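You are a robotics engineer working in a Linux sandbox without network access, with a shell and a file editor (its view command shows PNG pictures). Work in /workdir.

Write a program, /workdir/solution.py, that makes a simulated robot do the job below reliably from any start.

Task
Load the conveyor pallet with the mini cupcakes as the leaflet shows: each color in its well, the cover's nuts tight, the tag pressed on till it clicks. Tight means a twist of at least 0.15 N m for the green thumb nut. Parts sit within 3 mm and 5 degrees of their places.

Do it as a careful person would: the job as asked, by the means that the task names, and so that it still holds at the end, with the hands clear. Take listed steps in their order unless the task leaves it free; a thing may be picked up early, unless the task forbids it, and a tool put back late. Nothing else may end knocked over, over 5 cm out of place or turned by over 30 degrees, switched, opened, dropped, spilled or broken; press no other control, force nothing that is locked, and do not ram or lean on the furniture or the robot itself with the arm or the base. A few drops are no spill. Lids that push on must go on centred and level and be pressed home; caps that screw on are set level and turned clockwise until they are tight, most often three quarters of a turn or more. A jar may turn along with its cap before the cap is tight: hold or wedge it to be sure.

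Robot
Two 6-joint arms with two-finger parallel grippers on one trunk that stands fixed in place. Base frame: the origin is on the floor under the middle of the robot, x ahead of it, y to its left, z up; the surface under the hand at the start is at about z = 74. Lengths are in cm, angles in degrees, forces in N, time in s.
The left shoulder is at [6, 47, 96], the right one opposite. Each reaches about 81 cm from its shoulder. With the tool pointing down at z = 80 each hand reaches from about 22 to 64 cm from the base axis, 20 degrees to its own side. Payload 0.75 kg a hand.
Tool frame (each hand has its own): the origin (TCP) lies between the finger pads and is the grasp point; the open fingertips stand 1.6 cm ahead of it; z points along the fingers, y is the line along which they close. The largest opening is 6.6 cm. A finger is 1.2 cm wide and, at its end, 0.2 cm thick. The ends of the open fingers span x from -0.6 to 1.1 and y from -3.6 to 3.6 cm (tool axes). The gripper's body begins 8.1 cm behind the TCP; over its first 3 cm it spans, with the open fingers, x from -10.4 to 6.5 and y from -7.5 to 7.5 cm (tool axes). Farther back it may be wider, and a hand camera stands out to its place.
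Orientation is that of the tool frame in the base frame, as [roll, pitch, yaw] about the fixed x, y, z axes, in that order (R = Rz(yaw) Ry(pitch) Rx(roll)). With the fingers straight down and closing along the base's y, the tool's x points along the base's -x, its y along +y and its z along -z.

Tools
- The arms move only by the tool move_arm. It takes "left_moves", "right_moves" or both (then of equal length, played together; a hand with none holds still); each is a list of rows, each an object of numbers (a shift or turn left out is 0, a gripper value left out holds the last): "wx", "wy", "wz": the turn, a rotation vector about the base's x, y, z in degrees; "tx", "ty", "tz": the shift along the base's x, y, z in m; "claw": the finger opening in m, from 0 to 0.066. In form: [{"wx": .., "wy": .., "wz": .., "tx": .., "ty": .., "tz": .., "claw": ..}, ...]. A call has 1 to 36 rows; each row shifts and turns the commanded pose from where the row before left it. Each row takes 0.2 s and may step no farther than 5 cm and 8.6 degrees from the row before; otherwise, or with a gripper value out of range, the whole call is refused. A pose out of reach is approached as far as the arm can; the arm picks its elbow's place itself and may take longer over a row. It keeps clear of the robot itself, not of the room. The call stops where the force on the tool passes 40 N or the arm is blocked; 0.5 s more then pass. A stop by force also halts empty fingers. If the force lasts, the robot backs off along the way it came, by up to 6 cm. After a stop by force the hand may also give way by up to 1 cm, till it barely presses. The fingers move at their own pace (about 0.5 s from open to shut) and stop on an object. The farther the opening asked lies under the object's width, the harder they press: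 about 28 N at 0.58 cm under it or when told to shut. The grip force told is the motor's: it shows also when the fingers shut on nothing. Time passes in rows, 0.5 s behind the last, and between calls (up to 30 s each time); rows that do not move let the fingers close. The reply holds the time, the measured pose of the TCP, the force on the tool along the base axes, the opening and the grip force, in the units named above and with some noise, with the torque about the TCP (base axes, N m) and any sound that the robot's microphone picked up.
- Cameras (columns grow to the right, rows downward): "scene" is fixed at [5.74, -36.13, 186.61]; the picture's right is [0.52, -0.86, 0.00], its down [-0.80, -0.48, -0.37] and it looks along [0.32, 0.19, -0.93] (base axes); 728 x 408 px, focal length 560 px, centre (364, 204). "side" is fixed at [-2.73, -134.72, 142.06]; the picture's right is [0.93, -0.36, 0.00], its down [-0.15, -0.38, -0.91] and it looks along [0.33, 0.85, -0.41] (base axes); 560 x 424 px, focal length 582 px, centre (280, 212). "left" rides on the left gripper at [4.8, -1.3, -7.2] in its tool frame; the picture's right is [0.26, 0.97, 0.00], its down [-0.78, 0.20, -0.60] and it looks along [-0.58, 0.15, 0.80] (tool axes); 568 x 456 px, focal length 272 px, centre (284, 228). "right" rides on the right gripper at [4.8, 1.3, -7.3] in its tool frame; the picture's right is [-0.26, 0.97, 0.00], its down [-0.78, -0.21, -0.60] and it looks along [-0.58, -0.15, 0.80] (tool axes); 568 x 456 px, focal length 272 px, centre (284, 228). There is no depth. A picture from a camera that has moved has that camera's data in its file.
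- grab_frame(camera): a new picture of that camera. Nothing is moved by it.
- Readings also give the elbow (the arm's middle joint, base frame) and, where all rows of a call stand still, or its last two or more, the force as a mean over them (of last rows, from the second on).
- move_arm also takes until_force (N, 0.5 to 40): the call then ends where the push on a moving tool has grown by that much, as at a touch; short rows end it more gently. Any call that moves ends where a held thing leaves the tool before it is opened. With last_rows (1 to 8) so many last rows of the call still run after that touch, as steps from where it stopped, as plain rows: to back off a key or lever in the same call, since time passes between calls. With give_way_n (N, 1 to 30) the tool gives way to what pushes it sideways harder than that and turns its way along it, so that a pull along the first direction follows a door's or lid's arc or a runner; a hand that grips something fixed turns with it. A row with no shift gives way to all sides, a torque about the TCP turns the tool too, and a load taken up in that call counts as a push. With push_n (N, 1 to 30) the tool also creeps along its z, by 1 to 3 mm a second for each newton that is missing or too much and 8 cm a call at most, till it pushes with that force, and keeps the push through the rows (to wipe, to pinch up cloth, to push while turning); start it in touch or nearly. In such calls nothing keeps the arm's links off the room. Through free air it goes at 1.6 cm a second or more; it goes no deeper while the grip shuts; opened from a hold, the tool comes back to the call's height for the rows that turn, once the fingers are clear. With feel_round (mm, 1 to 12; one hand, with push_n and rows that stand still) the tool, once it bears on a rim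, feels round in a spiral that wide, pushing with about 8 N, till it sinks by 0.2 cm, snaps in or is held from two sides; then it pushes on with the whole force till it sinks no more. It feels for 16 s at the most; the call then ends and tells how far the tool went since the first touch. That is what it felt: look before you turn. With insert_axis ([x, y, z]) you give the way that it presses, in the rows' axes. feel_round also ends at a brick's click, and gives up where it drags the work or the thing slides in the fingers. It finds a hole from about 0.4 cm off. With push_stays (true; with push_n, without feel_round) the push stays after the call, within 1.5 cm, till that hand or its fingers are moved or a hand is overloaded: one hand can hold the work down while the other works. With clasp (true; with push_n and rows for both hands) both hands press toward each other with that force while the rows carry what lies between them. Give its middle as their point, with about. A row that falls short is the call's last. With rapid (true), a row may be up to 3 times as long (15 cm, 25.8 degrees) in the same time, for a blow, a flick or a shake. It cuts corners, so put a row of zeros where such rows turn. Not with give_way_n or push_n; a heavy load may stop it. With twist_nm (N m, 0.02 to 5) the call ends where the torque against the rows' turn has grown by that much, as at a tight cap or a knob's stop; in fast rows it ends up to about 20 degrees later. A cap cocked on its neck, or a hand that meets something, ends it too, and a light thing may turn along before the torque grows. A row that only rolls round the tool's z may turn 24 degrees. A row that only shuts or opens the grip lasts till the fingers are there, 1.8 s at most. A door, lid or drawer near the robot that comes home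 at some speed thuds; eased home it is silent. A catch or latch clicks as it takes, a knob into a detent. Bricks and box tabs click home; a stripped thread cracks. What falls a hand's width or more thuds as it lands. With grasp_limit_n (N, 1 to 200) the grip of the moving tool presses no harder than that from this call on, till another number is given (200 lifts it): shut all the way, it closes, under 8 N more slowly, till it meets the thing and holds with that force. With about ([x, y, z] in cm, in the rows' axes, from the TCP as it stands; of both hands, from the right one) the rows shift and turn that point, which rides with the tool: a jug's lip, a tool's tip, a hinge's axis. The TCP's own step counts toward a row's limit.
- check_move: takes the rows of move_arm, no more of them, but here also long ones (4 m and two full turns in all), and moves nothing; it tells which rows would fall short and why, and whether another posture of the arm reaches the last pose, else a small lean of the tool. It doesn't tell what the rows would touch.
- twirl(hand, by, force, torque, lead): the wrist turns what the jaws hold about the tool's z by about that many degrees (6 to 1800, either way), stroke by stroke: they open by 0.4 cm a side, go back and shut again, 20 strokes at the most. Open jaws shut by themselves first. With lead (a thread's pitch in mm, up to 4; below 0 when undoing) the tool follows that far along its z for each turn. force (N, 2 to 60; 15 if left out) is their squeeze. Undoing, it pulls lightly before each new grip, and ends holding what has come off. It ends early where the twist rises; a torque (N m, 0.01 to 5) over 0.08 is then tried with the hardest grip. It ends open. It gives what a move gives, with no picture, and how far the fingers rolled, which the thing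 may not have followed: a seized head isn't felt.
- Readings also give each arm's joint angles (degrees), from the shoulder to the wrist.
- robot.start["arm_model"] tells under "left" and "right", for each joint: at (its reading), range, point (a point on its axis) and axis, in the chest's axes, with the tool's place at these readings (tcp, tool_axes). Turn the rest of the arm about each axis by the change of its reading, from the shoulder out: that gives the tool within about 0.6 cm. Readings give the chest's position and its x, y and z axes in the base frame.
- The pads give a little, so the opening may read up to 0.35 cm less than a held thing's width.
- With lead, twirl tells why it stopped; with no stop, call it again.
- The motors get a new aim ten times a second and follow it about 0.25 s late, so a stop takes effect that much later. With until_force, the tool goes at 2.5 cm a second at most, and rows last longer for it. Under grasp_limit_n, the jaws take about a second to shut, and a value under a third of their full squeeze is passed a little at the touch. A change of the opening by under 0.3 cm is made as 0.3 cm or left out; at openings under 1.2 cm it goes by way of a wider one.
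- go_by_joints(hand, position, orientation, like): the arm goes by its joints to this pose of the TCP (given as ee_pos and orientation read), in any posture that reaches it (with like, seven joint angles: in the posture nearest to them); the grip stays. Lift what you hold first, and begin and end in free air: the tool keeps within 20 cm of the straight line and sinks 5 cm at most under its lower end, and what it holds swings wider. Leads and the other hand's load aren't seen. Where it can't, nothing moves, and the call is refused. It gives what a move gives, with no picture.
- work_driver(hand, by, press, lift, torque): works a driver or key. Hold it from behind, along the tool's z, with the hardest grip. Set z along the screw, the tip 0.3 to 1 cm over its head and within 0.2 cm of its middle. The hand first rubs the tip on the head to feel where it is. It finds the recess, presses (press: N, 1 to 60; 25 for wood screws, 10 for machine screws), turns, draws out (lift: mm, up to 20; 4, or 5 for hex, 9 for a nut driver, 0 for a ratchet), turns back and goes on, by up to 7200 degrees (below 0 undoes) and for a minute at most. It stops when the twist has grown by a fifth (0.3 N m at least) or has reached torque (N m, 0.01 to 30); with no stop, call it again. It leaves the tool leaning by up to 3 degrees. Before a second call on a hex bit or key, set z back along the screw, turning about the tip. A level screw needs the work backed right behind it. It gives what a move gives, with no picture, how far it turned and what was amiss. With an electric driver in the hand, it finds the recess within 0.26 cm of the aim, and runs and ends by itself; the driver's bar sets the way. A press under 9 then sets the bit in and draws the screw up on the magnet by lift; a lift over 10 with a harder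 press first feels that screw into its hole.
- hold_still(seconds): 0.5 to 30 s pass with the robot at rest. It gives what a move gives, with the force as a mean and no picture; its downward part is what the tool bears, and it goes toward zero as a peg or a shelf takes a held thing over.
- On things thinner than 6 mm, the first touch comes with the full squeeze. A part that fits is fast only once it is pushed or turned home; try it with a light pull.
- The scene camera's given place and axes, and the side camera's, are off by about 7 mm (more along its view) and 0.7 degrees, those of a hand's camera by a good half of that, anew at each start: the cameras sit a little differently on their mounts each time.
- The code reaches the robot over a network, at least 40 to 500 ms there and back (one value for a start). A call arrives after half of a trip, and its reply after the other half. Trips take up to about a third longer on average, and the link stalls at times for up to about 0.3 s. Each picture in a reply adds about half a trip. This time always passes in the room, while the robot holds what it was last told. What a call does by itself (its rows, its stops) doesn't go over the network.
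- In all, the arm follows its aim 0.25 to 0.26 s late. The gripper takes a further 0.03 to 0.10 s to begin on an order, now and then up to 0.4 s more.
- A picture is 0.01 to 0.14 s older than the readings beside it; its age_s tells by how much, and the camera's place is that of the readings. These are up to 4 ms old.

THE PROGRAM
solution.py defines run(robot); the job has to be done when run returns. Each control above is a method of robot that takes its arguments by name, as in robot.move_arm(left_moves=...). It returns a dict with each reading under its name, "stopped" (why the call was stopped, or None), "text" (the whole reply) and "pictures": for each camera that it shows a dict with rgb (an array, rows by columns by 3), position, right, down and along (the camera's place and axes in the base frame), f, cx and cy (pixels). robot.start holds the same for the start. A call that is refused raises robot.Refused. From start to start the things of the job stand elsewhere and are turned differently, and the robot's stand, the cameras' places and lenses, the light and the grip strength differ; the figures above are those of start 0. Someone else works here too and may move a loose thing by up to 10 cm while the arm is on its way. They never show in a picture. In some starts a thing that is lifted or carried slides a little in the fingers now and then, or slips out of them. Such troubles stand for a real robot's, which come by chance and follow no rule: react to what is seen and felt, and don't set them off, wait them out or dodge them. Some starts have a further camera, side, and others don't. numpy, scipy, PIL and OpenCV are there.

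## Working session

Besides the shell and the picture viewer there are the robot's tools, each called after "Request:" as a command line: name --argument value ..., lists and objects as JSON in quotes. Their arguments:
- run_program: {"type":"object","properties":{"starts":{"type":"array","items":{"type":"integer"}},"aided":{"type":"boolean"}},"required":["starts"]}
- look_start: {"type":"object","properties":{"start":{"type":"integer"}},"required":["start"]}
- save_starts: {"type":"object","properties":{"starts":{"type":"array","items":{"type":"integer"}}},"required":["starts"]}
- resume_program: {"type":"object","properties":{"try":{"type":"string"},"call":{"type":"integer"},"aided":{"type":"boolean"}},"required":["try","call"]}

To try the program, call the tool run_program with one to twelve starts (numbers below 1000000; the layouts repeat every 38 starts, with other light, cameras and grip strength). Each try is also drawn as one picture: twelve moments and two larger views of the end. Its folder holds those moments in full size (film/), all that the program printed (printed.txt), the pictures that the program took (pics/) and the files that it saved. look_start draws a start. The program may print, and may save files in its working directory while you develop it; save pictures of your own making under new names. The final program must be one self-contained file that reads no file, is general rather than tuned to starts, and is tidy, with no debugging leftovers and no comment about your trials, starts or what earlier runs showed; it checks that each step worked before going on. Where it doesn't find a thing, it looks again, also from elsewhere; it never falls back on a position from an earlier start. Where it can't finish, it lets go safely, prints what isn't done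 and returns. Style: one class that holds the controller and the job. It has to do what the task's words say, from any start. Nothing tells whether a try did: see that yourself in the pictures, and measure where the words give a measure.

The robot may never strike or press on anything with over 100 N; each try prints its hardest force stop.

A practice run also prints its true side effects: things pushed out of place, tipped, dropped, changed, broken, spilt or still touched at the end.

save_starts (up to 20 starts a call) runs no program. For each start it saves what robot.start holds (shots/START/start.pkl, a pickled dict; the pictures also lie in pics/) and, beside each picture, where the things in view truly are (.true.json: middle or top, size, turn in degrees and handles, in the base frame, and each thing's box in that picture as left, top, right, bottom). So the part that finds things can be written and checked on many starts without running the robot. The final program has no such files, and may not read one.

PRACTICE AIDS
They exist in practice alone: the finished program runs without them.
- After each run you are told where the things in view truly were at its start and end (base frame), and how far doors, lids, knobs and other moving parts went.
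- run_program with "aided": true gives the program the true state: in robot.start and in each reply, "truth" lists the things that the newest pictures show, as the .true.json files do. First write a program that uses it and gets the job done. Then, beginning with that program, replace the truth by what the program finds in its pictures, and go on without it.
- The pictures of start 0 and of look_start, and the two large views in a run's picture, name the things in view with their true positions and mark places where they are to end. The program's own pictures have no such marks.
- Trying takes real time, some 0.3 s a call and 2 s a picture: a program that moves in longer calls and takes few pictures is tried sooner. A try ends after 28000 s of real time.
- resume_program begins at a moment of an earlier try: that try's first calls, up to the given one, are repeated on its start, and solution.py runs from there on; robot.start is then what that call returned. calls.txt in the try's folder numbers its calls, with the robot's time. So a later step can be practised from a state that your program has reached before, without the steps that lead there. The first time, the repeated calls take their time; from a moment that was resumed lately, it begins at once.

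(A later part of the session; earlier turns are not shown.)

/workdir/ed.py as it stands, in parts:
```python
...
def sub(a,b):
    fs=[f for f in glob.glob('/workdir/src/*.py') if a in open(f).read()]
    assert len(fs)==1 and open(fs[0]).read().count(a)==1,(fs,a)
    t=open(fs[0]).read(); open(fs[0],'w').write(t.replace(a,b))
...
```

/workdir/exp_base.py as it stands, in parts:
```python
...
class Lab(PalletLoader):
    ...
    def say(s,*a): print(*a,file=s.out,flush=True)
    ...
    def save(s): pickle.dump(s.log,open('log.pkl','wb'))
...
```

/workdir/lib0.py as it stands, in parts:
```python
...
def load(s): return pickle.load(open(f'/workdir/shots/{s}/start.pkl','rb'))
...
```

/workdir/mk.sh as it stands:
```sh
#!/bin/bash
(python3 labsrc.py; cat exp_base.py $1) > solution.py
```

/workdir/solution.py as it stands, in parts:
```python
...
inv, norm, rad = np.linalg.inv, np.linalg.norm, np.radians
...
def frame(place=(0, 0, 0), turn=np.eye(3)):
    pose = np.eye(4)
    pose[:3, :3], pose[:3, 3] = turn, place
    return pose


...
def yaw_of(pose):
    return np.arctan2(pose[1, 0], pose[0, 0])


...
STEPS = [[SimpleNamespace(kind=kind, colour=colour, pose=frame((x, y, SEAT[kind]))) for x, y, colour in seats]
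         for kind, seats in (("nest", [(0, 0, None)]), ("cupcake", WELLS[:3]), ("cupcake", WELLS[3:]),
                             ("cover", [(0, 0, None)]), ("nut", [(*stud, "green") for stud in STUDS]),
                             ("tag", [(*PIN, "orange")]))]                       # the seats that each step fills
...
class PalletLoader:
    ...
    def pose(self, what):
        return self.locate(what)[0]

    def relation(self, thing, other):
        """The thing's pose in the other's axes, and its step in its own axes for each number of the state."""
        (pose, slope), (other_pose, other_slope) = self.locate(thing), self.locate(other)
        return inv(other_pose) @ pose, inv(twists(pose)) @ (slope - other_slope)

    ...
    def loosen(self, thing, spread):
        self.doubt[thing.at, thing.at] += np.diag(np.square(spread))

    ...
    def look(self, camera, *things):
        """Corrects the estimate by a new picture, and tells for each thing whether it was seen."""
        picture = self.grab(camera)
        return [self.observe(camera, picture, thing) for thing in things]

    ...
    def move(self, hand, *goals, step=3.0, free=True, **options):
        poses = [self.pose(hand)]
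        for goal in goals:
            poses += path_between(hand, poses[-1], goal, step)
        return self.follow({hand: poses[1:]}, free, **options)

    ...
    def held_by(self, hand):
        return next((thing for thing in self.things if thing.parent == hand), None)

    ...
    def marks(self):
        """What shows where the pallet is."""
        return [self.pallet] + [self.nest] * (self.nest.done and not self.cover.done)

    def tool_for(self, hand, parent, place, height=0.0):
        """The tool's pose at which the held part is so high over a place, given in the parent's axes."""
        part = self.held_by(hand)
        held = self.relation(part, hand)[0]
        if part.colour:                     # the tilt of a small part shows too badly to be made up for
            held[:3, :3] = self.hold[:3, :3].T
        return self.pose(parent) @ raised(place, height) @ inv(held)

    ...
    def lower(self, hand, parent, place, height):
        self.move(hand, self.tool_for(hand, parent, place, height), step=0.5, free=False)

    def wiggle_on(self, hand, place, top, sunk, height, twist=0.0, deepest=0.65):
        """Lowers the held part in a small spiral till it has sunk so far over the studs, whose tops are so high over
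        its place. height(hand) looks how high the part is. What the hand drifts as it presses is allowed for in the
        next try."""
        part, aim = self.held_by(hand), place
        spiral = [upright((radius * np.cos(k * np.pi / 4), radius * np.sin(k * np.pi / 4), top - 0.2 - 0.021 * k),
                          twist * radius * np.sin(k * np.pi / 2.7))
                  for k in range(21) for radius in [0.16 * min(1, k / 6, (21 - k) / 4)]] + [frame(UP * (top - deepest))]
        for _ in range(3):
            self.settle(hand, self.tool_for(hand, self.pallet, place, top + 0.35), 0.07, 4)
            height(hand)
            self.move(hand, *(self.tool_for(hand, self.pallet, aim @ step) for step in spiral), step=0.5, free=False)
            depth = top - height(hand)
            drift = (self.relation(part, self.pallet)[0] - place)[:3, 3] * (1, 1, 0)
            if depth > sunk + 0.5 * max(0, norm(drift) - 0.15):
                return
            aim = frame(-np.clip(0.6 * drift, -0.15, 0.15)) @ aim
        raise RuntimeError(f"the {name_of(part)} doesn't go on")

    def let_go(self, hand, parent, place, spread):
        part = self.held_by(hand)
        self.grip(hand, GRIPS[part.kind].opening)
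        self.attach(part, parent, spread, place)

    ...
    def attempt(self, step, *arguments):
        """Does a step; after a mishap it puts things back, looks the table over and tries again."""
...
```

View /workdir/runs/043_start3031/film.png

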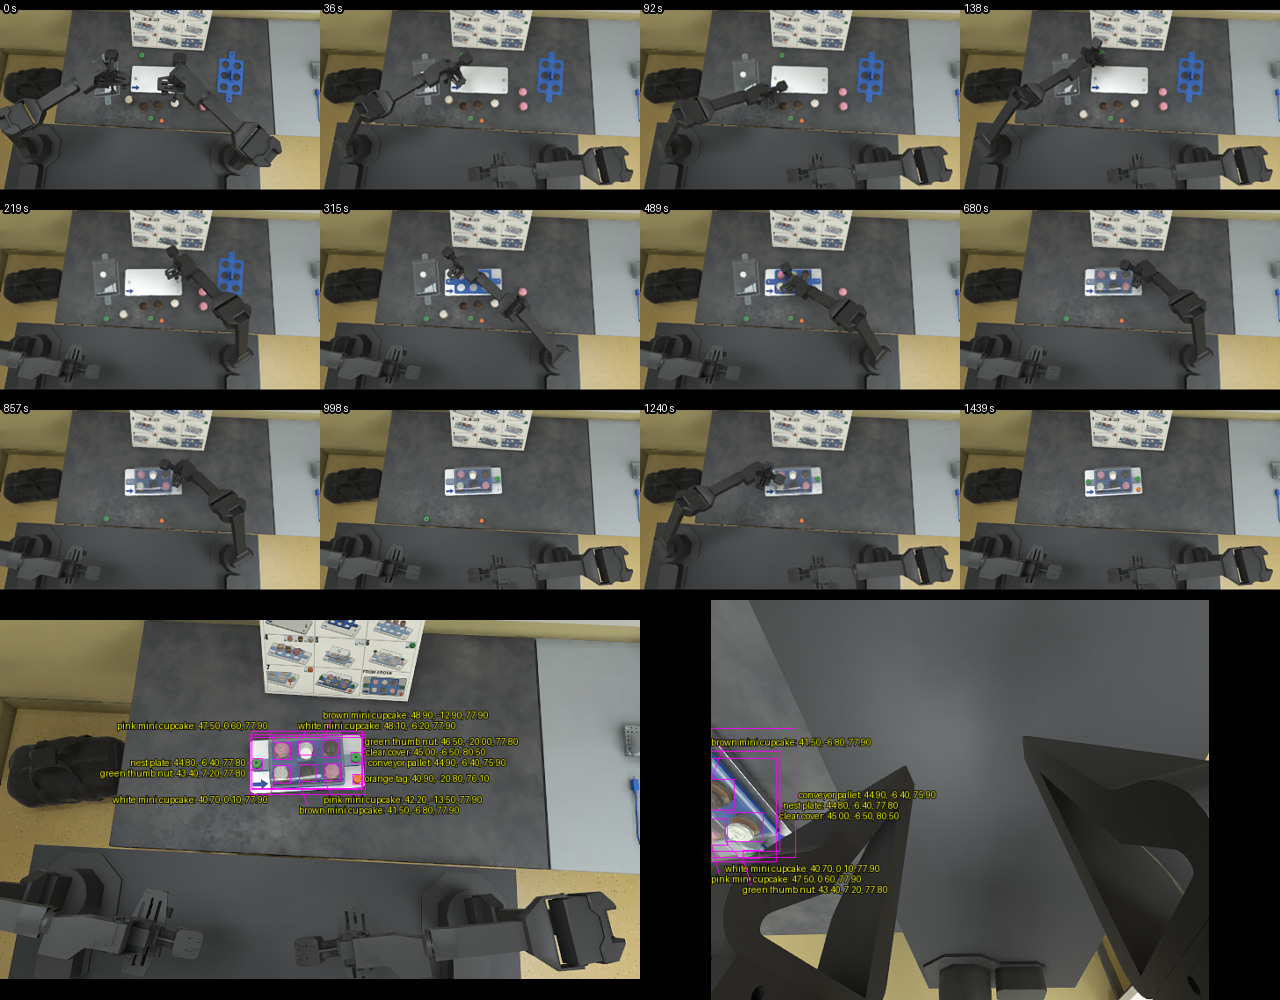

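```bash
cd /workdir && cp -r src src_042 && cat ed.py && cat labsrc.py && cat e13.py | head -30 && grep -n "def set_down" -A 9 src/60_skills.py && grep -n "def seat_cupcake" -A 6 src/70_job.py
```

```text
import glob
def sub(a,b):
    fs=[f for f in glob.glob('/workdir/src/*.py') if a in open(f).read()]
    assert len(fs)==1 and open(fs[0]).read().count(a)==1,(fs,a)
    t=open(fs[0]).read(); open(fs[0],'w').write(t.replace(a,b))
def between(a,z,b):
    fs=[f for f in glob.glob('/workdir/src/*.py') if a in open(f).read()]
    assert len(fs)==1 and open(fs[0]).read().count(a)==1,(fs,a)
    t=open(fs[0]).read(); i=t.index(a); j=t.index(z,i) if z else len(t); open(fs[0],'w').write(t[:i]+b+t[j:])
import glob
def source():
    t=''.join(open(f).read() for f in sorted(glob.glob('/workdir/src/*.py')))
    a='        if fit is None or fit.length < 25:\n'; assert t.count(a)==1
    t=t.replace(a,'        self.last_fit = fit\n'+a)
    a='part=edge.length @ good / edge.length.sum())'; assert t.count(a)==1
    return t.replace(a,a[:-1]+', edge=edge, miss=miss - rows @ step, good=good, bias=step[6])')
if __name__=='__main__': print(source())
class Lab2(Lab):
    forced=set(); KINDS=('nest',)
    def follow(s,paths,free=False,**o):
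        h=list(paths)[0]; p=s.held_by(h)
        if p and p.kind in s.KINDS and p.kind not in s.forced and 'travel' in s.where2():
            s.forced.add(p.kind); r=np.random.default_rng(int(s.reply['clock']*100)); ps=paths[h]
            d=np.array([norm((q-ps[0])[:2,3]) for q in ps]); k=int(np.argmax(d>=d[-1]*r.uniform(.2,.85)))
            super().follow({h:ps[:k+1]},free,**o); s.say('== DROP',s.pose(p)[:3,3]); s.grip(h,GRIPS[p.kind].opening)
            raise RuntimeError('TEST drop')
        return super().follow(paths,free,**o)
    def where2(s):
        f=sys._getframe(1); n=[]
        while f: n.append(f.f_code.co_name); f=f.f_back
        return n
def run(robot):
    s=Lab2(robot)
    try:
        if s.attempt(s.get_ready): print(all(s.attempt(s.fill, step) for step in STEPS[:1] for _ in step))
        s.attempt(s.withdraw)
    finally: s.save()
120:    def set_down(self, hand, parent, place):
121-        part = self.held_by(hand)
122-        self.hover(hand, parent, place, 5.0 if parent else 3.0, 1.7)
123-        self.lower(hand, parent, place, 0.0)
124-        self.let_go(hand, parent, place, np.r_[0.25, 0.25, 0.15 if parent else 0.02, rad([1.5, 1.5, 1.5])])
125-        self.rise(hand)
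126-        self.expect(hand, part)
127-
128-    # ------------------------------------------------------------ making room
129-
65:    def seat_cupcake(self, cupcake):
66-        hand, place = self.fetch(cupcake)
67-        self.set_down(hand, self.pallet, place)
68-        self.check_seat(hand, cupcake, 0.6)
69-
70-    def roll(self, hand, degrees, count):
71-        """Rows that turn the tool about its own axis, clockwise as seen from behind it."""
```

```bash
cd /workdir && python - <<'E'
from ed import *
sub('''        self.lower(hand, parent, place, 0.0)
        self.let_go(hand, parent, place, np.r_[0.25,''','''        self.lower(hand, parent, place, 0.0)
        if parent:
            self.centre(hand, place)
        self.let_go(hand, parent, place, np.r_[0.25,''')
sub('''    def set_down(self, hand, parent, place):
''','''    def centre(self, hand, place):
        """Lifts the held part a little and lowers it again, till the hand comes to rest right over the place."""
        part, aim = self.held_by(hand), place
        for _ in range(5):
            drift = self.drift(part, place)
            if norm(drift) < 0.08:
                break
            aim = frame(-np.clip(0.4 * drift, -0.06, 0.06)) @ aim
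            self.move(hand, *(self.tool_for(hand, self.pallet, aim, over) for over in (0.6, 0)), step=0.5, free=False)

    def set_down(self, hand, parent, place):
''')
sub('''            drift = (self.relation(part, self.pallet)[0] - place)[:3, 3] * (1, 1, 0)
''','''            drift = self.drift(part, place)
''')
sub('''    def wiggle_on(self''','''    def drift(self, part, place):
        """How far sideways the part is from a place on the pallet."""
        return (self.relation(part, self.pallet)[0] - place)[:3, 3] * (1, 1, 0)

    def wiggle_on(self''')
E
cat > e14.py <<'E'
class Lab2(Lab):
    rec=[]
    def tru(s,p):
        T=s.truth; z=lambda t:complex(*t['centre'][:2]); P=[t for t in T if t['name']=='conveyor pallet']
        C=[t for t in T if 'mini' in t['name'] and p.colour in t['name']]
        if not P or not C: return None
        C=min(C,key=lambda t:abs(z(t)-complex(*s.pose(p)[:2,3])))
        return dict(d=z(C)-z(P[0]),yaw=P[0]['yaw'],eyaw=np.degrees(yaw_of(s.pose(s.pallet))),tilt=C['tilt'],z=C['centre'][2])
    def note2(s,what,p,h,**k):
        s.rec.append(dict(what=what,hand=h,colour=p.colour,seat=p.seat.pose[:2,3].copy(),rel=s.relation(p,s.pallet)[0],tool=inv(s.pose(s.pallet))@s.pose(h),true=s.tru(p),**k))
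    def drift(s,p,place):
        d=super().drift(p,place)
        if p.kind=='cupcake':
            h=p.parent; keep=s.state.copy(),s.doubt.copy()
            s.loosen(p,np.r_[0.03,0.03,0.03,rad([.3,.3,.3])]); ok=s.look(h,*s.marks(),p); after=s.relation(p,s.pallet)[0]
            s.state,s.doubt=keep; s.note2('try',p,h,after=after,ok=ok); s.say('DRIFT',d,(after-place)[:3,3])
        return d
    def check_seat(s,h,p,w):
        s.note2('first',p,h); super().check_seat(h,p,w); s.note2('final',p,h)
def run(robot):
    s=Lab2(robot)
    try:
        if s.attempt(s.get_ready): print(all(s.attempt(s.fill, step) for step in STEPS[:3] for _ in step))
        s.attempt(s.withdraw)
    finally: s.save(); pickle.dump(s.rec,open('rec.pkl','wb'))
E
bash mk.sh e14.py; python -m py_compile solution.py
```

```text
(no output)
```

Request:
run_program --starts '[3029,3032,3036,3031,3037,3038,3039,3040,3041,3042,3043,3044]' --aided true

```text
start 3029: the program ran to its end; ended at 655 s after 412 calls; force stops 0; side effects: none; picture: runs/044_start3029/film.png
truly, at the start (base frame, cm): conveyor pallet middle [51.5, 1.5, 75.9], turned -90.0 degrees; nest plate middle [45.2, -39.5, 75.8], turned 26.0 degrees; pink mini cupcake middle [34.6, -10.1, 76.7], turned 98.0 degrees; white mini cupcake middle [30.8, 16.8, 76.7], turned -77.0 degrees; brown mini cupcake middle [38.5, 16.7, 76.7], turned 101.0 degrees; white mini cupcake middle [32.5, 5.2, 76.7], turned 61.0 degrees; brown mini cupcake middle [58.4, 28.9, 76.7], turned -88.0 degrees; pink mini cupcake middle [39.3, -21.0, 76.7], turned -156.0 degrees; clear cover middle [39.3, 41.5, 77.9], turned -101.0 degrees; green thumb nut middle [63.5, 15.3, 74.8], turned -82.0 degrees; green thumb nut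 middle [59.1, 21.7, 74.8], turned -19.0 degrees; orange tag middle [63.6, 7.4, 74.9], turned -168.0 degrees
truly, at the end (base frame, cm): conveyor pallet middle [44.3, 1.6, 75.9], turned -91.0 degrees; nest plate middle [44.2, 1.6, 77.8], turned 89.0 degrees; pink mini cupcake middle [47.7, 8.4, 77.9], turned 111.0 degrees; white mini cupcake middle [47.6, 1.5, 77.9], turned -27.0 degrees; brown mini cupcake middle [47.5, -5.3, 77.9], turned 75.0 degrees; white mini cupcake middle [40.9, 8.6, 77.9], turned 76.0 degrees; brown mini cupcake middle [40.8, 1.6, 77.9], turned -102.0 degrees; pink mini cupcake middle [40.7, -5.2, 77.9], turned -159.0 degrees; clear cover middle [39.3, 41.5, 77.9], turned -101.0 degrees; green thumb nut middle [63.5, 15.3, 74.8], turned -82.0 degrees; green thumb nut middle [59.1, 21.7, 74.8], turned -19.0 degrees; orange tag middle [63.6, 7.4, 74.9], turned -168.0 degrees
At 265 s: the pallet isn't where it should be
At 322 s: the pallet isn't where it should be
True

start 3032: the program ran to its end; ended at 500 s after 325 calls; force stops 0; side effects: none; picture: runs/044_start3032/film.png
truly, at the start (base frame, cm): conveyor pallet middle [52.0, -10.2, 75.9], turned -91.0 degrees; nest plate middle [39.9, -49.2, 75.8], turned -103.0 degrees; pink mini cupcake middle [37.9, -19.3, 76.7], turned 92.0 degrees; white mini cupcake middle [30.8, 3.4, 76.7], turned 39.0 degrees; brown mini cupcake middle [38.9, -4.4, 76.7], turned 4.0 degrees; white mini cupcake middle [30.8, -9.2, 76.7], turned -118.0 degrees; brown mini cupcake middle [38.5, -13.0, 76.7], turned -175.0 degrees; pink mini cupcake middle [31.4, -23.4, 76.7], turned -179.0 degrees; clear cover middle [47.5, 30.8, 77.9], turned -160.0 degrees; green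 thumb nut middle [35.7, 13.4, 74.8], turned 137.0 degrees; green thumb nut middle [58.7, 14.8, 74.8], turned 14.0 degrees; orange tag middle [63.7, -13.4, 74.9], turned -76.0 degrees
truly, at the end (base frame, cm): conveyor pallet middle [43.5, -6.1, 75.9], turned -90.0 degrees; nest plate middle [43.4, -6.2, 77.8], turned -90.0 degrees; pink mini cupcake middle [40.0, -13.0, 77.9], turned 94.0 degrees; white mini cupcake middle [40.0, 0.7, 77.9], turned 55.0 degrees; brown mini cupcake middle [40.1, -6.1, 77.9], turned -38.0 degrees; white mini cupcake middle [46.8, -6.0, 77.9], turned -148.0 degrees; brown mini cupcake middle [46.9, -13.1, 77.9], turned -175.0 degrees; pink mini cupcake middle [46.9, 0.6, 77.9], turned -180.0 degrees; clear cover middle [47.5, 30.8, 77.9], turned -160.0 degrees; green thumb nut middle [35.7, 13.4, 74.8], turned 137.0 degrees; green thumb nut middle [58.7, 14.8, 74.8], turned 14.0 degrees; orange tag middle [63.7, -13.4, 74.9], turned -76.0 degrees
True

start 3036: the program ran to its end; ended at 770 s after 414 calls; force stops 0; side effects: none; picture: runs/044_start3036/film.png
truly, at the start (base frame, cm): conveyor pallet middle [59.9, -3.0, 75.9], turned -88.0 degrees; nest plate middle [51.2, -44.9, 75.8], turned -165.0 degrees; pink mini cupcake middle [42.8, -14.8, 76.7], turned 90.0 degrees; white mini cupcake middle [40.6, 22.7, 76.7], turned -70.0 degrees; brown mini cupcake middle [42.7, 0.3, 76.7], turned 10.0 degrees; white mini cupcake middle [39.9, -7.8, 76.7], turned 58.0 degrees; brown mini cupcake middle [40.5, 10.5, 76.7], turned -24.0 degrees; pink mini cupcake middle [40.4, -22.0, 76.7], turned 118.0 degrees; clear cover middle [60.4, 37.4, 77.9], turned 170.0 degrees; green thumb nut middle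 [63.6, 17.8, 74.8], turned -170.0 degrees; green thumb nut middle [48.8, 16.2, 74.8], turned -178.0 degrees; orange tag middle [33.1, 0.8, 74.9], turned 55.0 degrees
truly, at the end (base frame, cm): conveyor pallet middle [46.9, -4.4, 75.9], turned -89.0 degrees; nest plate middle [46.8, -4.4, 77.8], turned -89.0 degrees; pink mini cupcake middle [43.5, -11.4, 77.9], turned 92.0 degrees; white mini cupcake middle [43.2, 2.3, 77.9], turned -84.0 degrees; brown mini cupcake middle [50.3, -11.2, 77.9], turned -4.0 degrees; white mini cupcake middle [50.2, -4.4, 77.9], turned 14.0 degrees; brown mini cupcake middle [43.4, -4.3, 77.9], turned -7.0 degrees; pink mini cupcake middle [50.1, 2.4, 77.9], turned 46.0 degrees; clear cover middle [60.4, 37.4, 77.9], turned 170.0 degrees; green thumb nut middle [63.6, 17.8, 74.8], turned -170.0 degrees; green thumb nut middle [48.8, 16.2, 74.8], turned -178.0 degrees; orange tag middle [33.1, 0.8, 74.9], turned 55.0 degrees
At 252 s: the pink cupcake isn't where it should be
True

start 3031: the program ran to its end; ended at 543 s after 305 calls; force stops 0; side effects: none; picture: runs/044_start3031/film.png
truly, at the start (base frame, cm): conveyor pallet middle [46.5, -9.9, 75.9], turned -89.0 degrees; nest plate middle [50.7, -50.2, 75.8], turned 175.0 degrees; pink mini cupcake middle [40.1, -34.1, 76.7], turned 71.0 degrees; white mini cupcake middle [33.5, 6.0, 76.7], turned -43.0 degrees; brown mini cupcake middle [31.8, -9.6, 76.7], turned -3.0 degrees; white mini cupcake middle [32.9, -19.0, 76.7], turned 54.0 degrees; brown mini cupcake middle [30.3, -1.9, 76.7], turned -52.0 degrees; pink mini cupcake middle [32.1, -34.4, 76.7], turned 126.0 degrees; clear cover middle [45.8, 20.5, 77.9], turned 10.0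 degrees; green thumb nut middle [24.1, -6.3, 74.8], turned -93.0 degrees; green thumb nut middle [60.6, 1.0, 74.8], turned 161.0 degrees; orange tag middle [23.2, -12.3, 74.9], turned -82.0 degrees
truly, at the end (base frame, cm): conveyor pallet middle [44.8, -6.4, 75.9], turned -86.0 degrees; nest plate middle [44.7, -6.5, 77.8], turned -86.0 degrees; pink mini cupcake middle [41.6, -13.6, 77.9], turned 103.0 degrees; white mini cupcake middle [40.8, 0.2, 77.9], turned -41.0 degrees; brown mini cupcake middle [41.2, -6.7, 77.9], turned -27.0 degrees; white mini cupcake middle [48.0, -6.3, 77.9], turned 12.0 degrees; brown mini cupcake middle [48.4, -13.0, 77.9], turned -64.0 degrees; pink mini cupcake middle [47.5, 0.5, 77.9], turned 145.0 degrees; clear cover middle [45.8, 20.5, 77.9], turned 10.0 degrees; green thumb nut middle [24.1, -6.3, 74.8], turned -93.0 degrees; green thumb nut middle [22.9, 17.7, 74.8], turned 86.0 degrees; orange tag middle [23.2, -12.3, 74.9], turned -82.0 degrees
True

start 3037: the program ran to its end; ended at 646 s after 421 calls; force stops 0; side effects: none; picture: runs/044_start3037/film.png
truly, at the start (base frame, cm): conveyor pallet middle [56.5, -13.5, 75.9], turned -90.0 degrees; nest plate middle [54.7, -55.9, 75.8], turned 17.0 degrees; pink mini cupcake middle [37.1, -34.9, 76.7], turned -132.0 degrees; white mini cupcake middle [47.0, 8.6, 76.7], turned -115.0 degrees; brown mini cupcake middle [39.9, -10.5, 76.7], turned 13.0 degrees; white mini cupcake middle [34.9, -20.1, 76.7], turned 42.0 degrees; brown mini cupcake middle [41.0, -2.1, 76.7], turned 59.0 degrees; pink mini cupcake middle [54.5, -39.2, 76.7], turned -9.0 degrees; clear cover middle [48.4, 23.2, 77.9], turned -1.0 degrees; green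 thumb nut middle [44.5, -23.3, 74.8], turned -90.0 degrees; green thumb nut middle [34.3, -1.1, 74.8], turned -145.0 degrees; orange tag middle [64.2, -34.3, 74.9], turned 107.0 degrees
truly, at the end (base frame, cm): conveyor pallet middle [46.2, -5.2, 75.9], turned -88.0 degrees; nest plate middle [46.1, -5.1, 77.8], turned 92.0 degrees; pink mini cupcake middle [43.0, -12.0, 77.9], turned -102.0 degrees; white mini cupcake middle [42.6, 1.6, 77.9], turned 171.0 degrees; brown mini cupcake middle [42.9, -5.2, 77.9], turned -1.0 degrees; white mini cupcake middle [49.5, -5.2, 77.9], turned -1.0 degrees; brown mini cupcake middle [49.8, -12.0, 77.9], turned 60.0 degrees; pink mini cupcake middle [49.3, 1.6, 77.9], turned 22.0 degrees; clear cover middle [48.4, 23.2, 77.9], turned -1.0 degrees; green thumb nut middle [45.5, -33.2, 74.8], turned -105.0 degrees; green thumb nut middle [34.3, -1.1, 74.8], turned -145.0 degrees; orange tag middle [64.2, -34.3, 74.9], turned 107.0 degrees
True

start 3038: the program ran to its end; ended at 475 s after 289 calls; force stops 0; side effects: none; picture: runs/044_start3038/film.png
truly, at the start (base frame, cm): conveyor pallet middle [46.5, 6.5, 75.9], turned -90.0 degrees; nest plate middle [46.5, -32.0, 75.8], turned -22.0 degrees; pink mini cupcake middle [31.5, -6.3, 76.7], turned -163.0 degrees; white mini cupcake middle [35.1, 26.5, 76.7], turned -85.0 degrees; brown mini cupcake middle [28.4, 9.2, 76.7], turned 11.0 degrees; white mini cupcake middle [27.3, 2.5, 76.7], turned -88.0 degrees; brown mini cupcake middle [32.2, 18.2, 76.7], turned -53.0 degrees; pink mini cupcake middle [34.9, -15.1, 76.7], turned 148.0 degrees; clear cover middle [43.5, 40.4, 77.9], turned -8.0 degrees; green thumb nut middle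 [58.1, 5.6, 74.8], turned 95.0 degrees; green thumb nut middle [59.4, 26.5, 74.8], turned 93.0 degrees; orange tag middle [26.5, -16.1, 74.9], turned -63.0 degrees; cupcake pallet leaflet middle [74.3, 11.7, 87.3], turned -90.0 degrees
truly, at the end (base frame, cm): conveyor pallet middle [43.7, -1.4, 75.9], turned -92.0 degrees; nest plate middle [43.6, -1.4, 77.8], turned 88.0 degrees; pink mini cupcake middle [47.2, 5.4, 77.9], turned -150.0 degrees; white mini cupcake middle [40.3, 5.7, 77.9], turned -101.0 degrees; brown mini cupcake middle [46.7, -8.3, 77.9], turned -21.0 degrees; white mini cupcake middle [47.0, -1.5, 77.9], turned -149.0 degrees; brown mini cupcake middle [40.1, -1.2, 77.9], turned -24.0 degrees; pink mini cupcake middle [40.0, -8.3, 77.9], turned 146.0 degrees; clear cover middle [43.5, 40.4, 77.9], turned -8.0 degrees; green thumb nut middle [57.0, 13.2, 74.8], turned 98.0 degrees; green thumb nut middle [59.4, 26.5, 74.8], turned 93.0 degrees; orange tag middle [26.5, -16.1, 74.9], turned -63.0 degrees
At 108 s: the green nut isn't where it should be
True

start 3039: the program ran to its end; ended at 484 s after 302 calls; force stops 0; side effects: none; picture: runs/044_start3039/film.png
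truly, at the start (base frame, cm): conveyor pallet middle [46.5, -13.5, 75.9], turned -90.0 degrees; nest plate middle [42.8, -52.1, 75.8], turned -5.0 degrees; pink mini cupcake middle [25.7, -28.6, 76.7], turned 39.0 degrees; white mini cupcake middle [29.7, 6.5, 76.7], turned -101.0 degrees; brown mini cupcake middle [30.1, -9.9, 76.7], turned 10.0 degrees; white mini cupcake middle [28.6, -18.4, 76.7], turned 68.0 degrees; brown mini cupcake middle [30.8, -1.3, 76.7], turned -47.0 degrees; pink mini cupcake middle [35.5, -34.5, 76.7], turned -158.0 degrees; clear cover middle [49.5, 22.0, 77.9], turned 4.0 degrees; green thumb nut middle [48.0, 8.2, 74.8], turned -109.0 degrees; green thumb nut middle [43.1, 7.9, 74.8], turned -178.0 degrees; orange tag middle [59.9, -18.8, 74.9], turned -4.0 degrees
truly, at the end (base frame, cm): conveyor pallet middle [43.4, -5.5, 75.9], turned -88.0 degrees; nest plate middle [43.4, -5.5, 77.8], turned 93.0 degrees; pink mini cupcake middle [40.2, -12.5, 77.9], turned 41.0 degrees; white mini cupcake middle [39.7, 1.2, 77.9], turned -84.0 degrees; brown mini cupcake middle [40.1, -5.7, 77.9], turned -18.0 degrees; white mini cupcake middle [46.7, -5.4, 77.9], turned 41.0 degrees; brown mini cupcake middle [47.0, -12.2, 77.9], turned -59.0 degrees; pink mini cupcake middle [46.4, 1.4, 77.9], turned -110.0 degrees; clear cover middle [49.5, 22.0, 77.9], turned 4.0 degrees; green thumb nut middle [23.6, 2.1, 74.8], turned -95.0 degrees; green thumb nut middle [28.2, 15.6, 74.8], turned 167.0 degrees; orange tag middle [59.9, -18.8, 74.9], turned -4.0 degrees
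True

start 3040: the program ran to its end; ended at 464 s after 303 calls; force stops 0; side effects: none; picture: runs/044_start3040/film.png
truly, at the start (base frame, cm): conveyor pallet middle [46.6, -13.2, 75.9], turned -92.0 degrees; nest plate middle [54.9, -48.5, 75.8], turned -1.0 degrees; pink mini cupcake middle [26.2, -24.6, 76.7], turned 78.0 degrees; white mini cupcake middle [30.4, 8.5, 76.7], turned -110.0 degrees; brown mini cupcake middle [31.6, -7.5, 76.7], turned 3.0 degrees; white mini cupcake middle [26.0, -15.6, 76.7], turned -24.0 degrees; brown mini cupcake middle [24.4, -7.2, 76.7], turned 57.0 degrees; pink mini cupcake middle [39.6, -34.6, 76.7], turned 11.0 degrees; clear cover middle [51.0, 21.6, 77.9], turned -180.0 degrees; green thumb nut middle [50.6, 10.1, 74.8], turned -112.0 degrees; green thumb nut middle [60.9, 7.7, 74.8], turned 64.0 degrees; orange tag middle [48.7, -33.9, 74.9], turned 44.0 degrees; cupcake pallet leaflet middle [71.0, -16.9, 87.3], turned -89.0 degrees
truly, at the end (base frame, cm): conveyor pallet middle [43.6, -5.6, 75.9], turned -90.0 degrees; nest plate middle [43.6, -5.5, 77.8], turned 90.0 degrees; pink mini cupcake middle [40.2, -12.3, 77.9], turned 77.0 degrees; white mini cupcake middle [40.0, 1.4, 77.9], turned -96.0 degrees; brown mini cupcake middle [40.2, -5.6, 77.9], turned -27.0 degrees; white mini cupcake middle [47.0, -5.5, 77.9], turned -104.0 degrees; brown mini cupcake middle [47.1, -12.4, 77.9], turned 87.0 degrees; pink mini cupcake middle [46.9, 1.2, 77.9], turned 57.0 degrees; clear cover middle [51.0, 21.6, 77.9], turned -180.0 degrees; green thumb nut middle [26.1, 1.3, 74.8], turned -96.0 degrees; green thumb nut middle [60.9, 7.7, 74.8], turned 64.0 degrees; orange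 tag middle [48.7, -33.9, 74.9], turned 44.0 degrees
True

start 3041: the program ran to its end; ended at 522 s after 332 calls; force stops 0; side effects: none; picture: runs/044_start3041/film.png
truly, at the start (base frame, cm): conveyor pallet middle [41.5, -13.5, 75.9], turned -90.0 degrees; nest plate middle [37.1, -53.9, 75.8], turned 139.0 degrees; pink mini cupcake middle [43.8, -34.4, 76.7], turned 3.0 degrees; white mini cupcake middle [23.6, 5.9, 76.7], turned -92.0 degrees; brown mini cupcake middle [23.7, -12.4, 76.7], turned 24.0 degrees; white mini cupcake middle [20.5, -23.0, 76.7], turned -28.0 degrees; brown mini cupcake middle [26.2, -2.0, 76.7], turned -56.0 degrees; pink mini cupcake middle [26.9, -33.3, 76.7], turned 148.0 degrees; clear cover middle [34.2, 20.7, 77.9], turned 170.0 degrees; green thumb nut middle [31.8, 7.1, 74.8], turned -109.0 degrees; green thumb nut middle [19.6, -2.8, 74.8], turned -149.0 degrees; orange tag middle [53.2, -17.8, 74.9], turned -21.0 degrees; cupcake pallet leaflet middle [68.9, -6.8, 87.3], turned -90.0 degrees
truly, at the end (base frame, cm): conveyor pallet middle [38.6, -6.9, 75.9], turned -88.0 degrees; nest plate middle [38.5, -6.9, 77.8], turned -88.0 degrees; pink mini cupcake middle [35.4, -13.8, 77.9], turned 35.0 degrees; white mini cupcake middle [34.8, -0.2, 77.9], turned 149.0 degrees; brown mini cupcake middle [42.1, -13.6, 77.9], turned 27.0 degrees; white mini cupcake middle [42.0, -6.8, 77.9], turned -56.0 degrees; brown mini cupcake middle [35.1, -7.1, 77.9], turned -116.0 degrees; pink mini cupcake middle [41.7, 0.0, 77.9], turned 164.0 degrees; clear cover middle [34.2, 20.7, 77.9], turned 170.0 degrees; green thumb nut middle [53.0, 25.6, 74.8], turned -74.0 degrees; green thumb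 nut middle [35.0, -35.7, 74.8], turned 17.0 degrees; orange tag middle [53.2, -17.8, 74.9], turned -21.0 degrees
At 333 s: the brown cupcake isn't where it should be
At 426 s: the brown cupcake has slid down in the fingers
True

start 3042: the program ran to its end; ended at 527 s after 292 calls; force stops 0; side effects: none; picture: runs/044_start3042/film.png
truly, at the start (base frame, cm): conveyor pallet middle [53.8, -4.6, 75.9], turned 79.0 degrees; nest plate middle [50.2, -36.6, 75.8], turned -178.0 degrees; pink mini cupcake middle [32.2, -11.1, 76.7], turned 75.0 degrees; white mini cupcake middle [40.8, 22.2, 76.7], turned -37.0 degrees; brown mini cupcake middle [32.1, 4.9, 76.7], turned -4.0 degrees; white mini cupcake middle [34.1, -3.7, 76.7], turned 67.0 degrees; brown mini cupcake middle [49.3, 23.9, 76.7], turned -72.0 degrees; pink mini cupcake middle [30.3, -23.8, 76.7], turned 174.0 degrees; clear cover middle [52.7, 42.9, 77.9], turned 150.0 degrees; green thumb nut middle [62.7, 19.6, 74.8], turned -22.0 degrees; green thumb nut middle [51.5, 17.3, 74.8], turned 36.0 degrees; orange tag middle [43.4, -25.1, 74.9], turned -126.0 degrees
truly, at the end (base frame, cm): conveyor pallet middle [46.8, -2.1, 75.9], turned 80.0 degrees; nest plate middle [46.7, -2.1, 77.8], turned -100.0 degrees; pink mini cupcake middle [51.3, 4.0, 77.9], turned 109.0 degrees; white mini cupcake middle [43.4, -1.4, 77.9], turned -48.0 degrees; brown mini cupcake middle [50.2, -2.7, 77.9], turned -74.0 degrees; white mini cupcake middle [48.9, -9.4, 77.9], turned 42.0 degrees; brown mini cupcake middle [44.6, 5.1, 77.9], turned -96.0 degrees; pink mini cupcake middle [42.1, -8.2, 77.9], turned -116.0 degrees; clear cover middle [52.7, 42.9, 77.9], turned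 150.0 degrees; green thumb nut middle [62.7, 19.6, 74.8], turned -22.0 degrees; green thumb nut middle [51.5, 17.3, 74.8], turned 36.0 degrees; orange tag middle [43.4, -25.1, 74.9], turned -126.0 degrees
At 259 s: the pink cupcake isn't where it should be
True

start 3043: the program ran to its end; ended at 539 s after 342 calls; force stops 0; side effects: none; picture: runs/044_start3043/film.png
truly, at the start (base frame, cm): conveyor pallet middle [53.1, 1.0, 75.9], turned -86.0 degrees; nest plate middle [51.1, -39.9, 75.8], turned 2.0 degrees; pink mini cupcake middle [31.1, -7.8, 76.7], turned 57.0 degrees; white mini cupcake middle [29.4, 11.7, 76.7], turned -94.0 degrees; brown mini cupcake middle [34.8, 3.0, 76.7], turned 0.0 degrees; white mini cupcake middle [29.7, 21.0, 76.7], turned 90.0 degrees; brown mini cupcake middle [37.2, 10.4, 76.7], turned -27.0 degrees; pink mini cupcake middle [49.0, -26.6, 76.7], turned 93.0 degrees; clear cover middle [46.8, 42.5, 77.9], turned -108.0 degrees; green thumb nut middle [35.4, 22.2, 74.8], turned 122.0 degrees; green thumb nut middle [52.2, 22.6, 74.8], turned 93.0 degrees; orange tag middle [61.0, -20.7, 74.9], turned -154.0 degrees
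truly, at the end (base frame, cm): conveyor pallet middle [43.1, -0.4, 75.9], turned -86.0 degrees; nest plate middle [43.0, -0.3, 77.8], turned 94.0 degrees; pink mini cupcake middle [46.0, 6.6, 77.9], turned 75.0 degrees; white mini cupcake middle [46.5, -0.2, 77.9], turned -167.0 degrees; brown mini cupcake middle [46.9, -6.9, 77.9], turned -12.0 degrees; white mini cupcake middle [39.1, 6.2, 77.9], turned 93.0 degrees; brown mini cupcake middle [39.7, -0.6, 77.9], turned 7.0 degrees; pink mini cupcake middle [40.0, -7.4, 77.9], turned 111.0 degrees; clear cover middle [46.8, 42.5, 77.9], turned -108.0 degrees; green thumb nut middle [35.4, 22.2, 74.8], turned 122.0 degrees; green thumb nut middle [52.2, 22.6, 74.8], turned 93.0 degrees; orange tag middle [61.0, -20.7, 74.9], turned -154.0 degrees
True

start 3044: the program ran to its end; ended at 611 s after 336 calls; force stops 0; side effects: none; picture: runs/044_start3044/film.png
truly, at the start (base frame, cm): conveyor pallet middle [46.5, 6.5, 75.9], turned -90.0 degrees; nest plate middle [50.7, -28.5, 75.8], turned 39.0 degrees; pink mini cupcake middle [31.9, -9.1, 76.7], turned 172.0 degrees; white mini cupcake middle [29.2, 18.3, 76.7], turned 8.0 degrees; brown mini cupcake middle [33.6, 10.9, 76.7], turned 110.0 degrees; white mini cupcake middle [33.0, 3.4, 76.7], turned 59.0 degrees; brown mini cupcake middle [41.7, 27.1, 76.7], turned 124.0 degrees; pink mini cupcake middle [25.0, -0.1, 76.7], turned 155.0 degrees; clear cover middle [40.5, 43.0, 77.9], turned -6.0 degrees; green thumb nut middle [55.0, 30.4, 74.8], turned -115.0 degrees; green thumb nut middle [48.1, 27.0, 74.8], turned -92.0 degrees; orange tag middle [64.9, -10.2, 74.9], turned 2.0 degrees; cupcake pallet leaflet middle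 [70.6, 17.4, 87.3], turned -96.0 degrees
truly, at the end (base frame, cm): conveyor pallet middle [39.2, -0.6, 75.9], turned -91.0 degrees; nest plate middle [39.2, -0.6, 77.8], turned 89.0 degrees; pink mini cupcake middle [35.8, -7.5, 77.9], turned 159.0 degrees; white mini cupcake middle [35.8, 6.3, 77.9], turned 8.0 degrees; brown mini cupcake middle [42.4, -7.5, 77.9], turned 141.0 degrees; white mini cupcake middle [42.5, -0.6, 77.9], turned 14.0 degrees; brown mini cupcake middle [35.7, -0.5, 77.9], turned 124.0 degrees; pink mini cupcake middle [42.6, 6.2, 77.9], turned 155.0 degrees; clear cover middle [40.5, 43.0, 77.9], turned -6.0 degrees; green thumb nut middle [55.0, 30.4, 74.8], turned -115.0 degrees; green thumb nut middle [48.1, 27.0, 74.8], turned -92.0 degrees; orange tag middle [64.9, -10.2, 74.9], turned 2.0 degrees
True
```

```bash
cd /workdir && cat > q6.py <<'E'
import pickle,glob,sys,numpy as np
np.set_printoptions(suppress=True,precision=3,linewidth=200)
C=lambda v:complex(v[0],v[1])
rows=[]
for f in sorted(glob.glob('runs/%s_*/rec.pkl'%sys.argv[1])):
    R=pickle.load(open(f,'rb')); tries=[]
    dy=np.mean([(r['true']['yaw']-r['true']['eyaw']+180)%360-180 for r in R if r['true']])
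    def off(r):
        if not r['true']: return np.nan
        return r['true']['d']*np.exp(-1j*np.radians(r['true']['eyaw']+dy))-C(r['seat'])
    for r in R:
        if r['what']=='try': tries.append(r)
        elif r['what']=='first': first=r
        else:
            head=np.exp(-1j*np.arctan2(-r['tool'][1,0],-r['tool'][0,0])); e=lambda M:(C(M[:2,3])-C(r['seat']))*head
            mid=lambda M:(C((M@[0,0,2.7,1])[:2])-C(r['seat']))*head
            rows.append(dict(f=f,hand=r['hand'],n=len(tries),drift=[e(t['rel']) for t in tries],after=[e(t['after']) for t in tries],aftermid=[mid(t['after']) for t in tries],tt=[off(t)*head for t in tries],tilt=[t['true']['tilt'] for t in tries],z=[t['true']['z'] for t in tries],first=e(first['rel']),est=e(r['rel']),estmid=mid(r['rel']),true=off(r)*head,lean=np.degrees(np.arccos(-r['tool'][2,2])))); tries=[]
def st(name,v):
    v=np.array(v); v=v[~np.isnan(v)]; print('%-28s n %d mean %.3f %.3f  sd %.3f %.3f'%(name,len(v),v.real.mean(),v.imag.mean(),v.real.std(),v.imag.std()),np.percentile(abs(v),[50,90,97,100]))
print('tries',np.bincount([r['n'] for r in rows]))
for k in range(5): st('drift %d'%k,[r['drift'][k] for r in rows if r['n']>k] or [0])
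st('last drift',[r['drift'][-1] for r in rows])
st('true at last try',[r['tt'][-1] for r in rows]); st('true final',[r['true'] for r in rows]); st('release shift',[r['true']-r['tt'][-1] for r in rows])
st('drift - true(try)',[d-t for r in rows for d,t in zip(r['drift'],r['tt'])]); st('after - true(try)',[d-t for r in rows for d,t in zip(r['after'],r['tt'])]); st('aftermid - true(try)',[d-t for r in rows for d,t in zip(r['aftermid'],r['tt'])])
st('last drift - final',[r['drift'][-1]-r['true'] for r in rows]); st('last after - final',[r['after'][-1]-r['true'] for r in rows]); st('last aftermid - final',[r['aftermid'][-1]-r['true'] for r in rows])
st('first est - final',[r['first']-r['true'] for r in rows]); st('est - final',[r['est']-r['true'] for r in rows]); st('estmid - final',[r['estmid']-r['true'] for r in rows]); st('est',[r['est'] for r in rows]); st('estmid',[r['estmid'] for r in rows])
for h in('left','right'): st(h+' final',[r['true'] for r in rows if r['hand']==h])
print('tilt',np.bincount([t for r in rows for t in r['tilt']]),'z',np.unique([r['z'][-1] for r in rows],return_counts=True))
for r in sorted(rows,key=lambda r:-abs(r['true']))[:8]: print(r['f'],r['hand'],'lean %.0f'%r['lean'],np.round(r['true'],2),'est',np.round(r['est'],2),np.round(r['estmid'],2),'drift',np.round(r['drift'],2),'after',np.round(r['after'][-1],2),'tt',np.round(r['tt'][-1],2),r['tilt'])
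E
python q6.py 044; grep -n "MISHAP" -B12 -A3 runs/044_start3029/log.txt | cut -c1-200
```

```text
tries [ 0 33 22  7  3  7]
drift 0                      n 72 mean 0.040 0.003  sd 0.088 0.062 [0.088 0.187 0.229 0.256]
drift 1                      n 39 mean -0.013 -0.002  sd 0.077 0.062 [0.07  0.166 0.19  0.192]
drift 2                      n 17 mean -0.018 -0.000  sd 0.089 0.051 [0.085 0.163 0.195 0.205]
drift 3                      n 10 mean -0.056 -0.017  sd 0.065 0.063 [0.096 0.142 0.159 0.166]
drift 4                      n 7 mean -0.053 -0.030  sd 0.094 0.052 [0.08  0.182 0.191 0.195]
last drift                   n 72 mean -0.002 -0.003  sd 0.049 0.034 [0.049 0.074 0.145 0.195]
true at last try             n 72 mean -0.134 -0.016  sd 0.117 0.100 [0.143 0.337 0.409 0.424]
true final                   n 72 mean -0.092 0.002  sd 0.092 0.082 [0.129 0.23  0.298 0.337]
release shift                n 72 mean 0.042 0.018  sd 0.081 0.059 [0.001 0.195 0.304 0.425]
drift - true(try)            n 145 mean 0.120 0.015  sd 0.109 0.092 [0.147 0.299 0.412 0.452]
after - true(try)            n 145 mean 0.128 0.026  sd 0.119 0.104 [0.148 0.318 0.466 0.52 ]
aftermid - true(try)         n 145 mean 0.127 0.007  sd 0.122 0.094 [0.161 0.29  0.443 0.537]
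last drift - final           n 72 mean 0.090 -0.005  sd 0.098 0.078 [0.13  0.231 0.29  0.314]
last after - final           n 72 mean 0.108 0.006  sd 0.112 0.082 [0.132 0.276 0.312 0.43 ]
last aftermid - final        n 72 mean 0.105 -0.010  sd 0.128 0.092 [0.149 0.288 0.364 0.521]
first est - final            n 72 mean 0.005 -0.010  sd 0.069 0.051 [0.072 0.135 0.152 0.18 ]
est - final                  n 72 mean -0.015 -0.011  sd 0.060 0.051 [0.063 0.122 0.147 0.176]
estmid - final               n 72 mean -0.022 -0.008  sd 0.061 0.055 [0.077 0.127 0.153 0.171]
est                          n 72 mean -0.107 -0.009  sd 0.070 0.067 [0.118 0.219 0.243 0.306]
estmid                       n 72 mean -0.114 -0.006  sd 0.077 0.077 [0.133 0.24  0.269 0.333]
left final                   n 23 mean -0.112 -0.029  sd 0.099 0.070 [0.133 0.27  0.308 0.324]
right final                  n 49 mean -0.083 0.016  sd 0.086 0.084 [0.127 0.22  0.256 0.337]
tilt [101  32   7   4   1] z (array([77.9, 78. , 78.1, 78.2, 78.3]), array([22, 20, 14, 12,  4]))
runs/044_start3031/rec.pkl right lean 0 (-0.32+0.1j) est (-0.31+0.01j) (-0.33-0.02j) drift [-0.03+0.j] after (-0.05+0.09j) tt (-0.4+0.03j) [0]
runs/044_start3029/rec.pkl left lean 0 (-0.25-0.2j) est (-0.19-0.1j) (-0.2-0.11j) drift [-0.07-0.01j] after (-0.05-0.07j) tt (-0.32-0.13j) [0]
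runs/044_start3038/rec.pkl left lean 0 (-0.3-0.04j) est (-0.23-0.04j) (-0.25-0.03j) drift [ 0.19-0.03j -0.07-0.02j] after (-0.06-0.06j) tt (-0.3-0.04j) [0, 0]
runs/044_start3040/rec.pkl left lean 0 (-0.28+0j) est (-0.25-0.03j) (-0.27-0.03j) drift [0.08-0.08j 0.02-0.08j] after (0.08-0.14j) tt (-0.42+0j) [0, 0]
runs/044_start3044/rec.pkl right lean 0 (-0.17-0.2j) est (-0.17-0.15j) (-0.18-0.18j) drift [ 0.23+0.j   -0.03+0.1j   0.06-0.01j] after (0.17+0.07j) tt (-0.09-0.27j) [1, 0, 2]
runs/044_start3031/rec.pkl right lean 12 (-0.23+0.08j) est (-0.18+0.06j) (-0.2+0.05j) drift [ 0.1 -0.06j -0.05+0.j  ] after (-0.02+0.02j) tt (-0.23+0.08j) [0, 1]
runs/044_start3031/rec.pkl right lean 6 (-0.2-0.12j) est (-0.11-0.06j) (-0.12-0.06j) drift [-0.05-0.12j  0.03-0.02j] after (0.02-0.04j) tt (-0.2-0.12j) [0, 0]
runs/044_start3038/rec.pkl right lean 0 (-0.2-0.12j) est (-0.22-0.11j) (-0.24-0.13j) drift [0.12-0.03j 0.02-0.04j] after (0.06+0.03j) tt (-0.26-0.33j) [1, 1]
161-t248 settle<reach_for<take right [ 45.56 -39.09  76.96] err [-0.11  0.06 -0.06] [-0.1  0.2  0.4] F [2.7, 0.5, -2.9] w 3.03 
162-t250 settle<reach_for<take right [ 45.56 -39.09  76.96] err [0.15 0.02 0.05] [-0.  -0.2 -0. ] F [-2.9, 0.5, -1.0] w 3.03 
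163-GRIP right nest 1.15 24.7
164-t254 take<fetch<set_on_studs right [ 45.46 -39.1   79.92] err [0.18 0.06 0.21] [ 0.3 -0.5 -0.5] F [-1.2, 0.0, -3.9] w 1.15 
165-   #45 watch right nest ok p0.94 l956 s0 true [45.0, -39.5, 78.6] tilt 0 off [0.21 0.28 0.01] rel [ 0.97 -0.02  2.73] tl 0.5
166-t260 travel<set_on_studs<fit_plate right [44.    2.01 83.4 ] err [ 0.05  0.02 -0.25] [ 0.1  0.  -0.2] F [-10.6, -10.7, -1.8] w 1.15 
167-t265 travel<aim_camera<set_on_studs left [36.46 16.22 88.48] err [ 0.12 -0.04  0.03] [ 0.1 -0.2  0.2] F [-0.4, 0.1, 1.6] w 6.58 
168-   #46 ear_height right pallet BAD true [44.3, 1.6, 75.9] tilt 0 off [-0.26  0.35 -0.  ]
169-   #46 ear_height right nest ok p0.82 l957 s1 true [44.2, 1.6, 82.5] tilt 0 off [-0.17  0.33  0.12] rel [ 0.97 -0.03  2.73] tl 0.4
170-   #47 ear_height left pallet BAD p0.57 l605 s5 true [44.3, 1.6, 75.9] tilt 0 off [-0.26  0.35 -0.  ]
171-   #47 ear_height left nest ok p0.85 l1492 s7 true [44.2, 1.6, 82.5] tilt 0 off [-0.12  0.38  0.13] rel [ 0.97 -0.03  2.74] tl 0.4
172-== FAILED fit_plate RuntimeError("the pallet isn't where it should be")
173:== MISHAP the pallet isn't where it should be
174-== WITHDRAW
175-t269 rise<withdraw<withdraw left [36.37 16.01 92.57] err [0.19 0.1  0.14] [ 0.1 -0.4  0.5] F [-0.3, -1.0, 0.3] w 6.58 
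176-t273 travel<park<withdraw left [  1.   19.5 100. ] err [-0.07 -0.13  0.19] [-0.2  0.4 -0.4] F [1.0, 2.9, -2.1] w 6.58 
--
204-   #53 reach_for right nest ok p0.93 l1163 s0 true [45.5, -39.4, 75.8] tilt 0 off [ 0.19  0.32 -0.  ]
205-t307 settle<reach_for<take right [ 45.86 -38.99  76.96] err [0.03 0.06 0.04] [ 0.1 -0.2 -0. ] F [-1.2, -0.9, 0.0] w 3.05 
206-GRIP right nest 1.15 24.3
207-t311 take<fetch<set_on_studs right [ 45.89 -39.01  79.95] err [0.05 0.08 0.23] [ 0.3 -0.2 -0.1] F [-1.6, -1.0, -3.3] w 1.15 
208-   #54 watch right nest ok p0.94 l944 s0 true [45.5, -39.5, 78.6] tilt 0 off [ 0.17  0.3  -0.  ] rel [ 1.08 -0.02  2.72] tl 0.2
209-t318 travel<set_on_studs<fit_plate right [44.07  2.08 83.41] err [ 0.08 -0.03 -0.15] [ 0.1 -0.1 -0.4] F [-9.4, -8.9, -2.5] w 1.15 
210-t322 travel<aim_camera<set_on_studs left [36.57 16.16 88.49] err [ 0.11 -0.07  0.09] [-0.2 -0.2 -0.2] F [-0.4, 1.8, -0.7] w 6.58 
211-   #55 ear_height right pallet BAD true [44.3, 1.6, 75.9] tilt 0 off [-0.19  0.3  -0.  ]
212-   #55 ear_height right nest ok p0.80 l945 s1 true [44.3, 1.7, 82.5] tilt 1 off [-0.11  0.3   0.05] rel [ 1.09 -0.03  2.71] tl 0.6
213-   #56 ear_height left pallet BAD p0.32 l536 s8 true [44.3, 1.6, 75.9] tilt 0 off [-0.19  0.3  -0.  ]
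214-   #56 ear_height left nest ok p0.88 l1462 s3 true [44.3, 1.7, 82.5] tilt 1 off [-0.1   0.36  0.08] rel [ 1.08 -0.03  2.71] tl 0.6
215-== FAILED fit_plate RuntimeError("the pallet isn't where it should be")
216:== MISHAP the pallet isn't where it should be
217-== WITHDRAW
218-t326 rise<withdraw<withdraw left [36.47 16.16 92.42] err [0.05 0.15 0.01] [0.1 0.  0.2] F [0.3, -0.9, -0.8] w 6.58 
219-t331 travel<park<withdraw left [  1.   19.5 100. ] err [-0.15 -0.02  0.07] [-0.3  0.2 -0.4] F [0.9, -0.1, -0.8] w 6.58 
```

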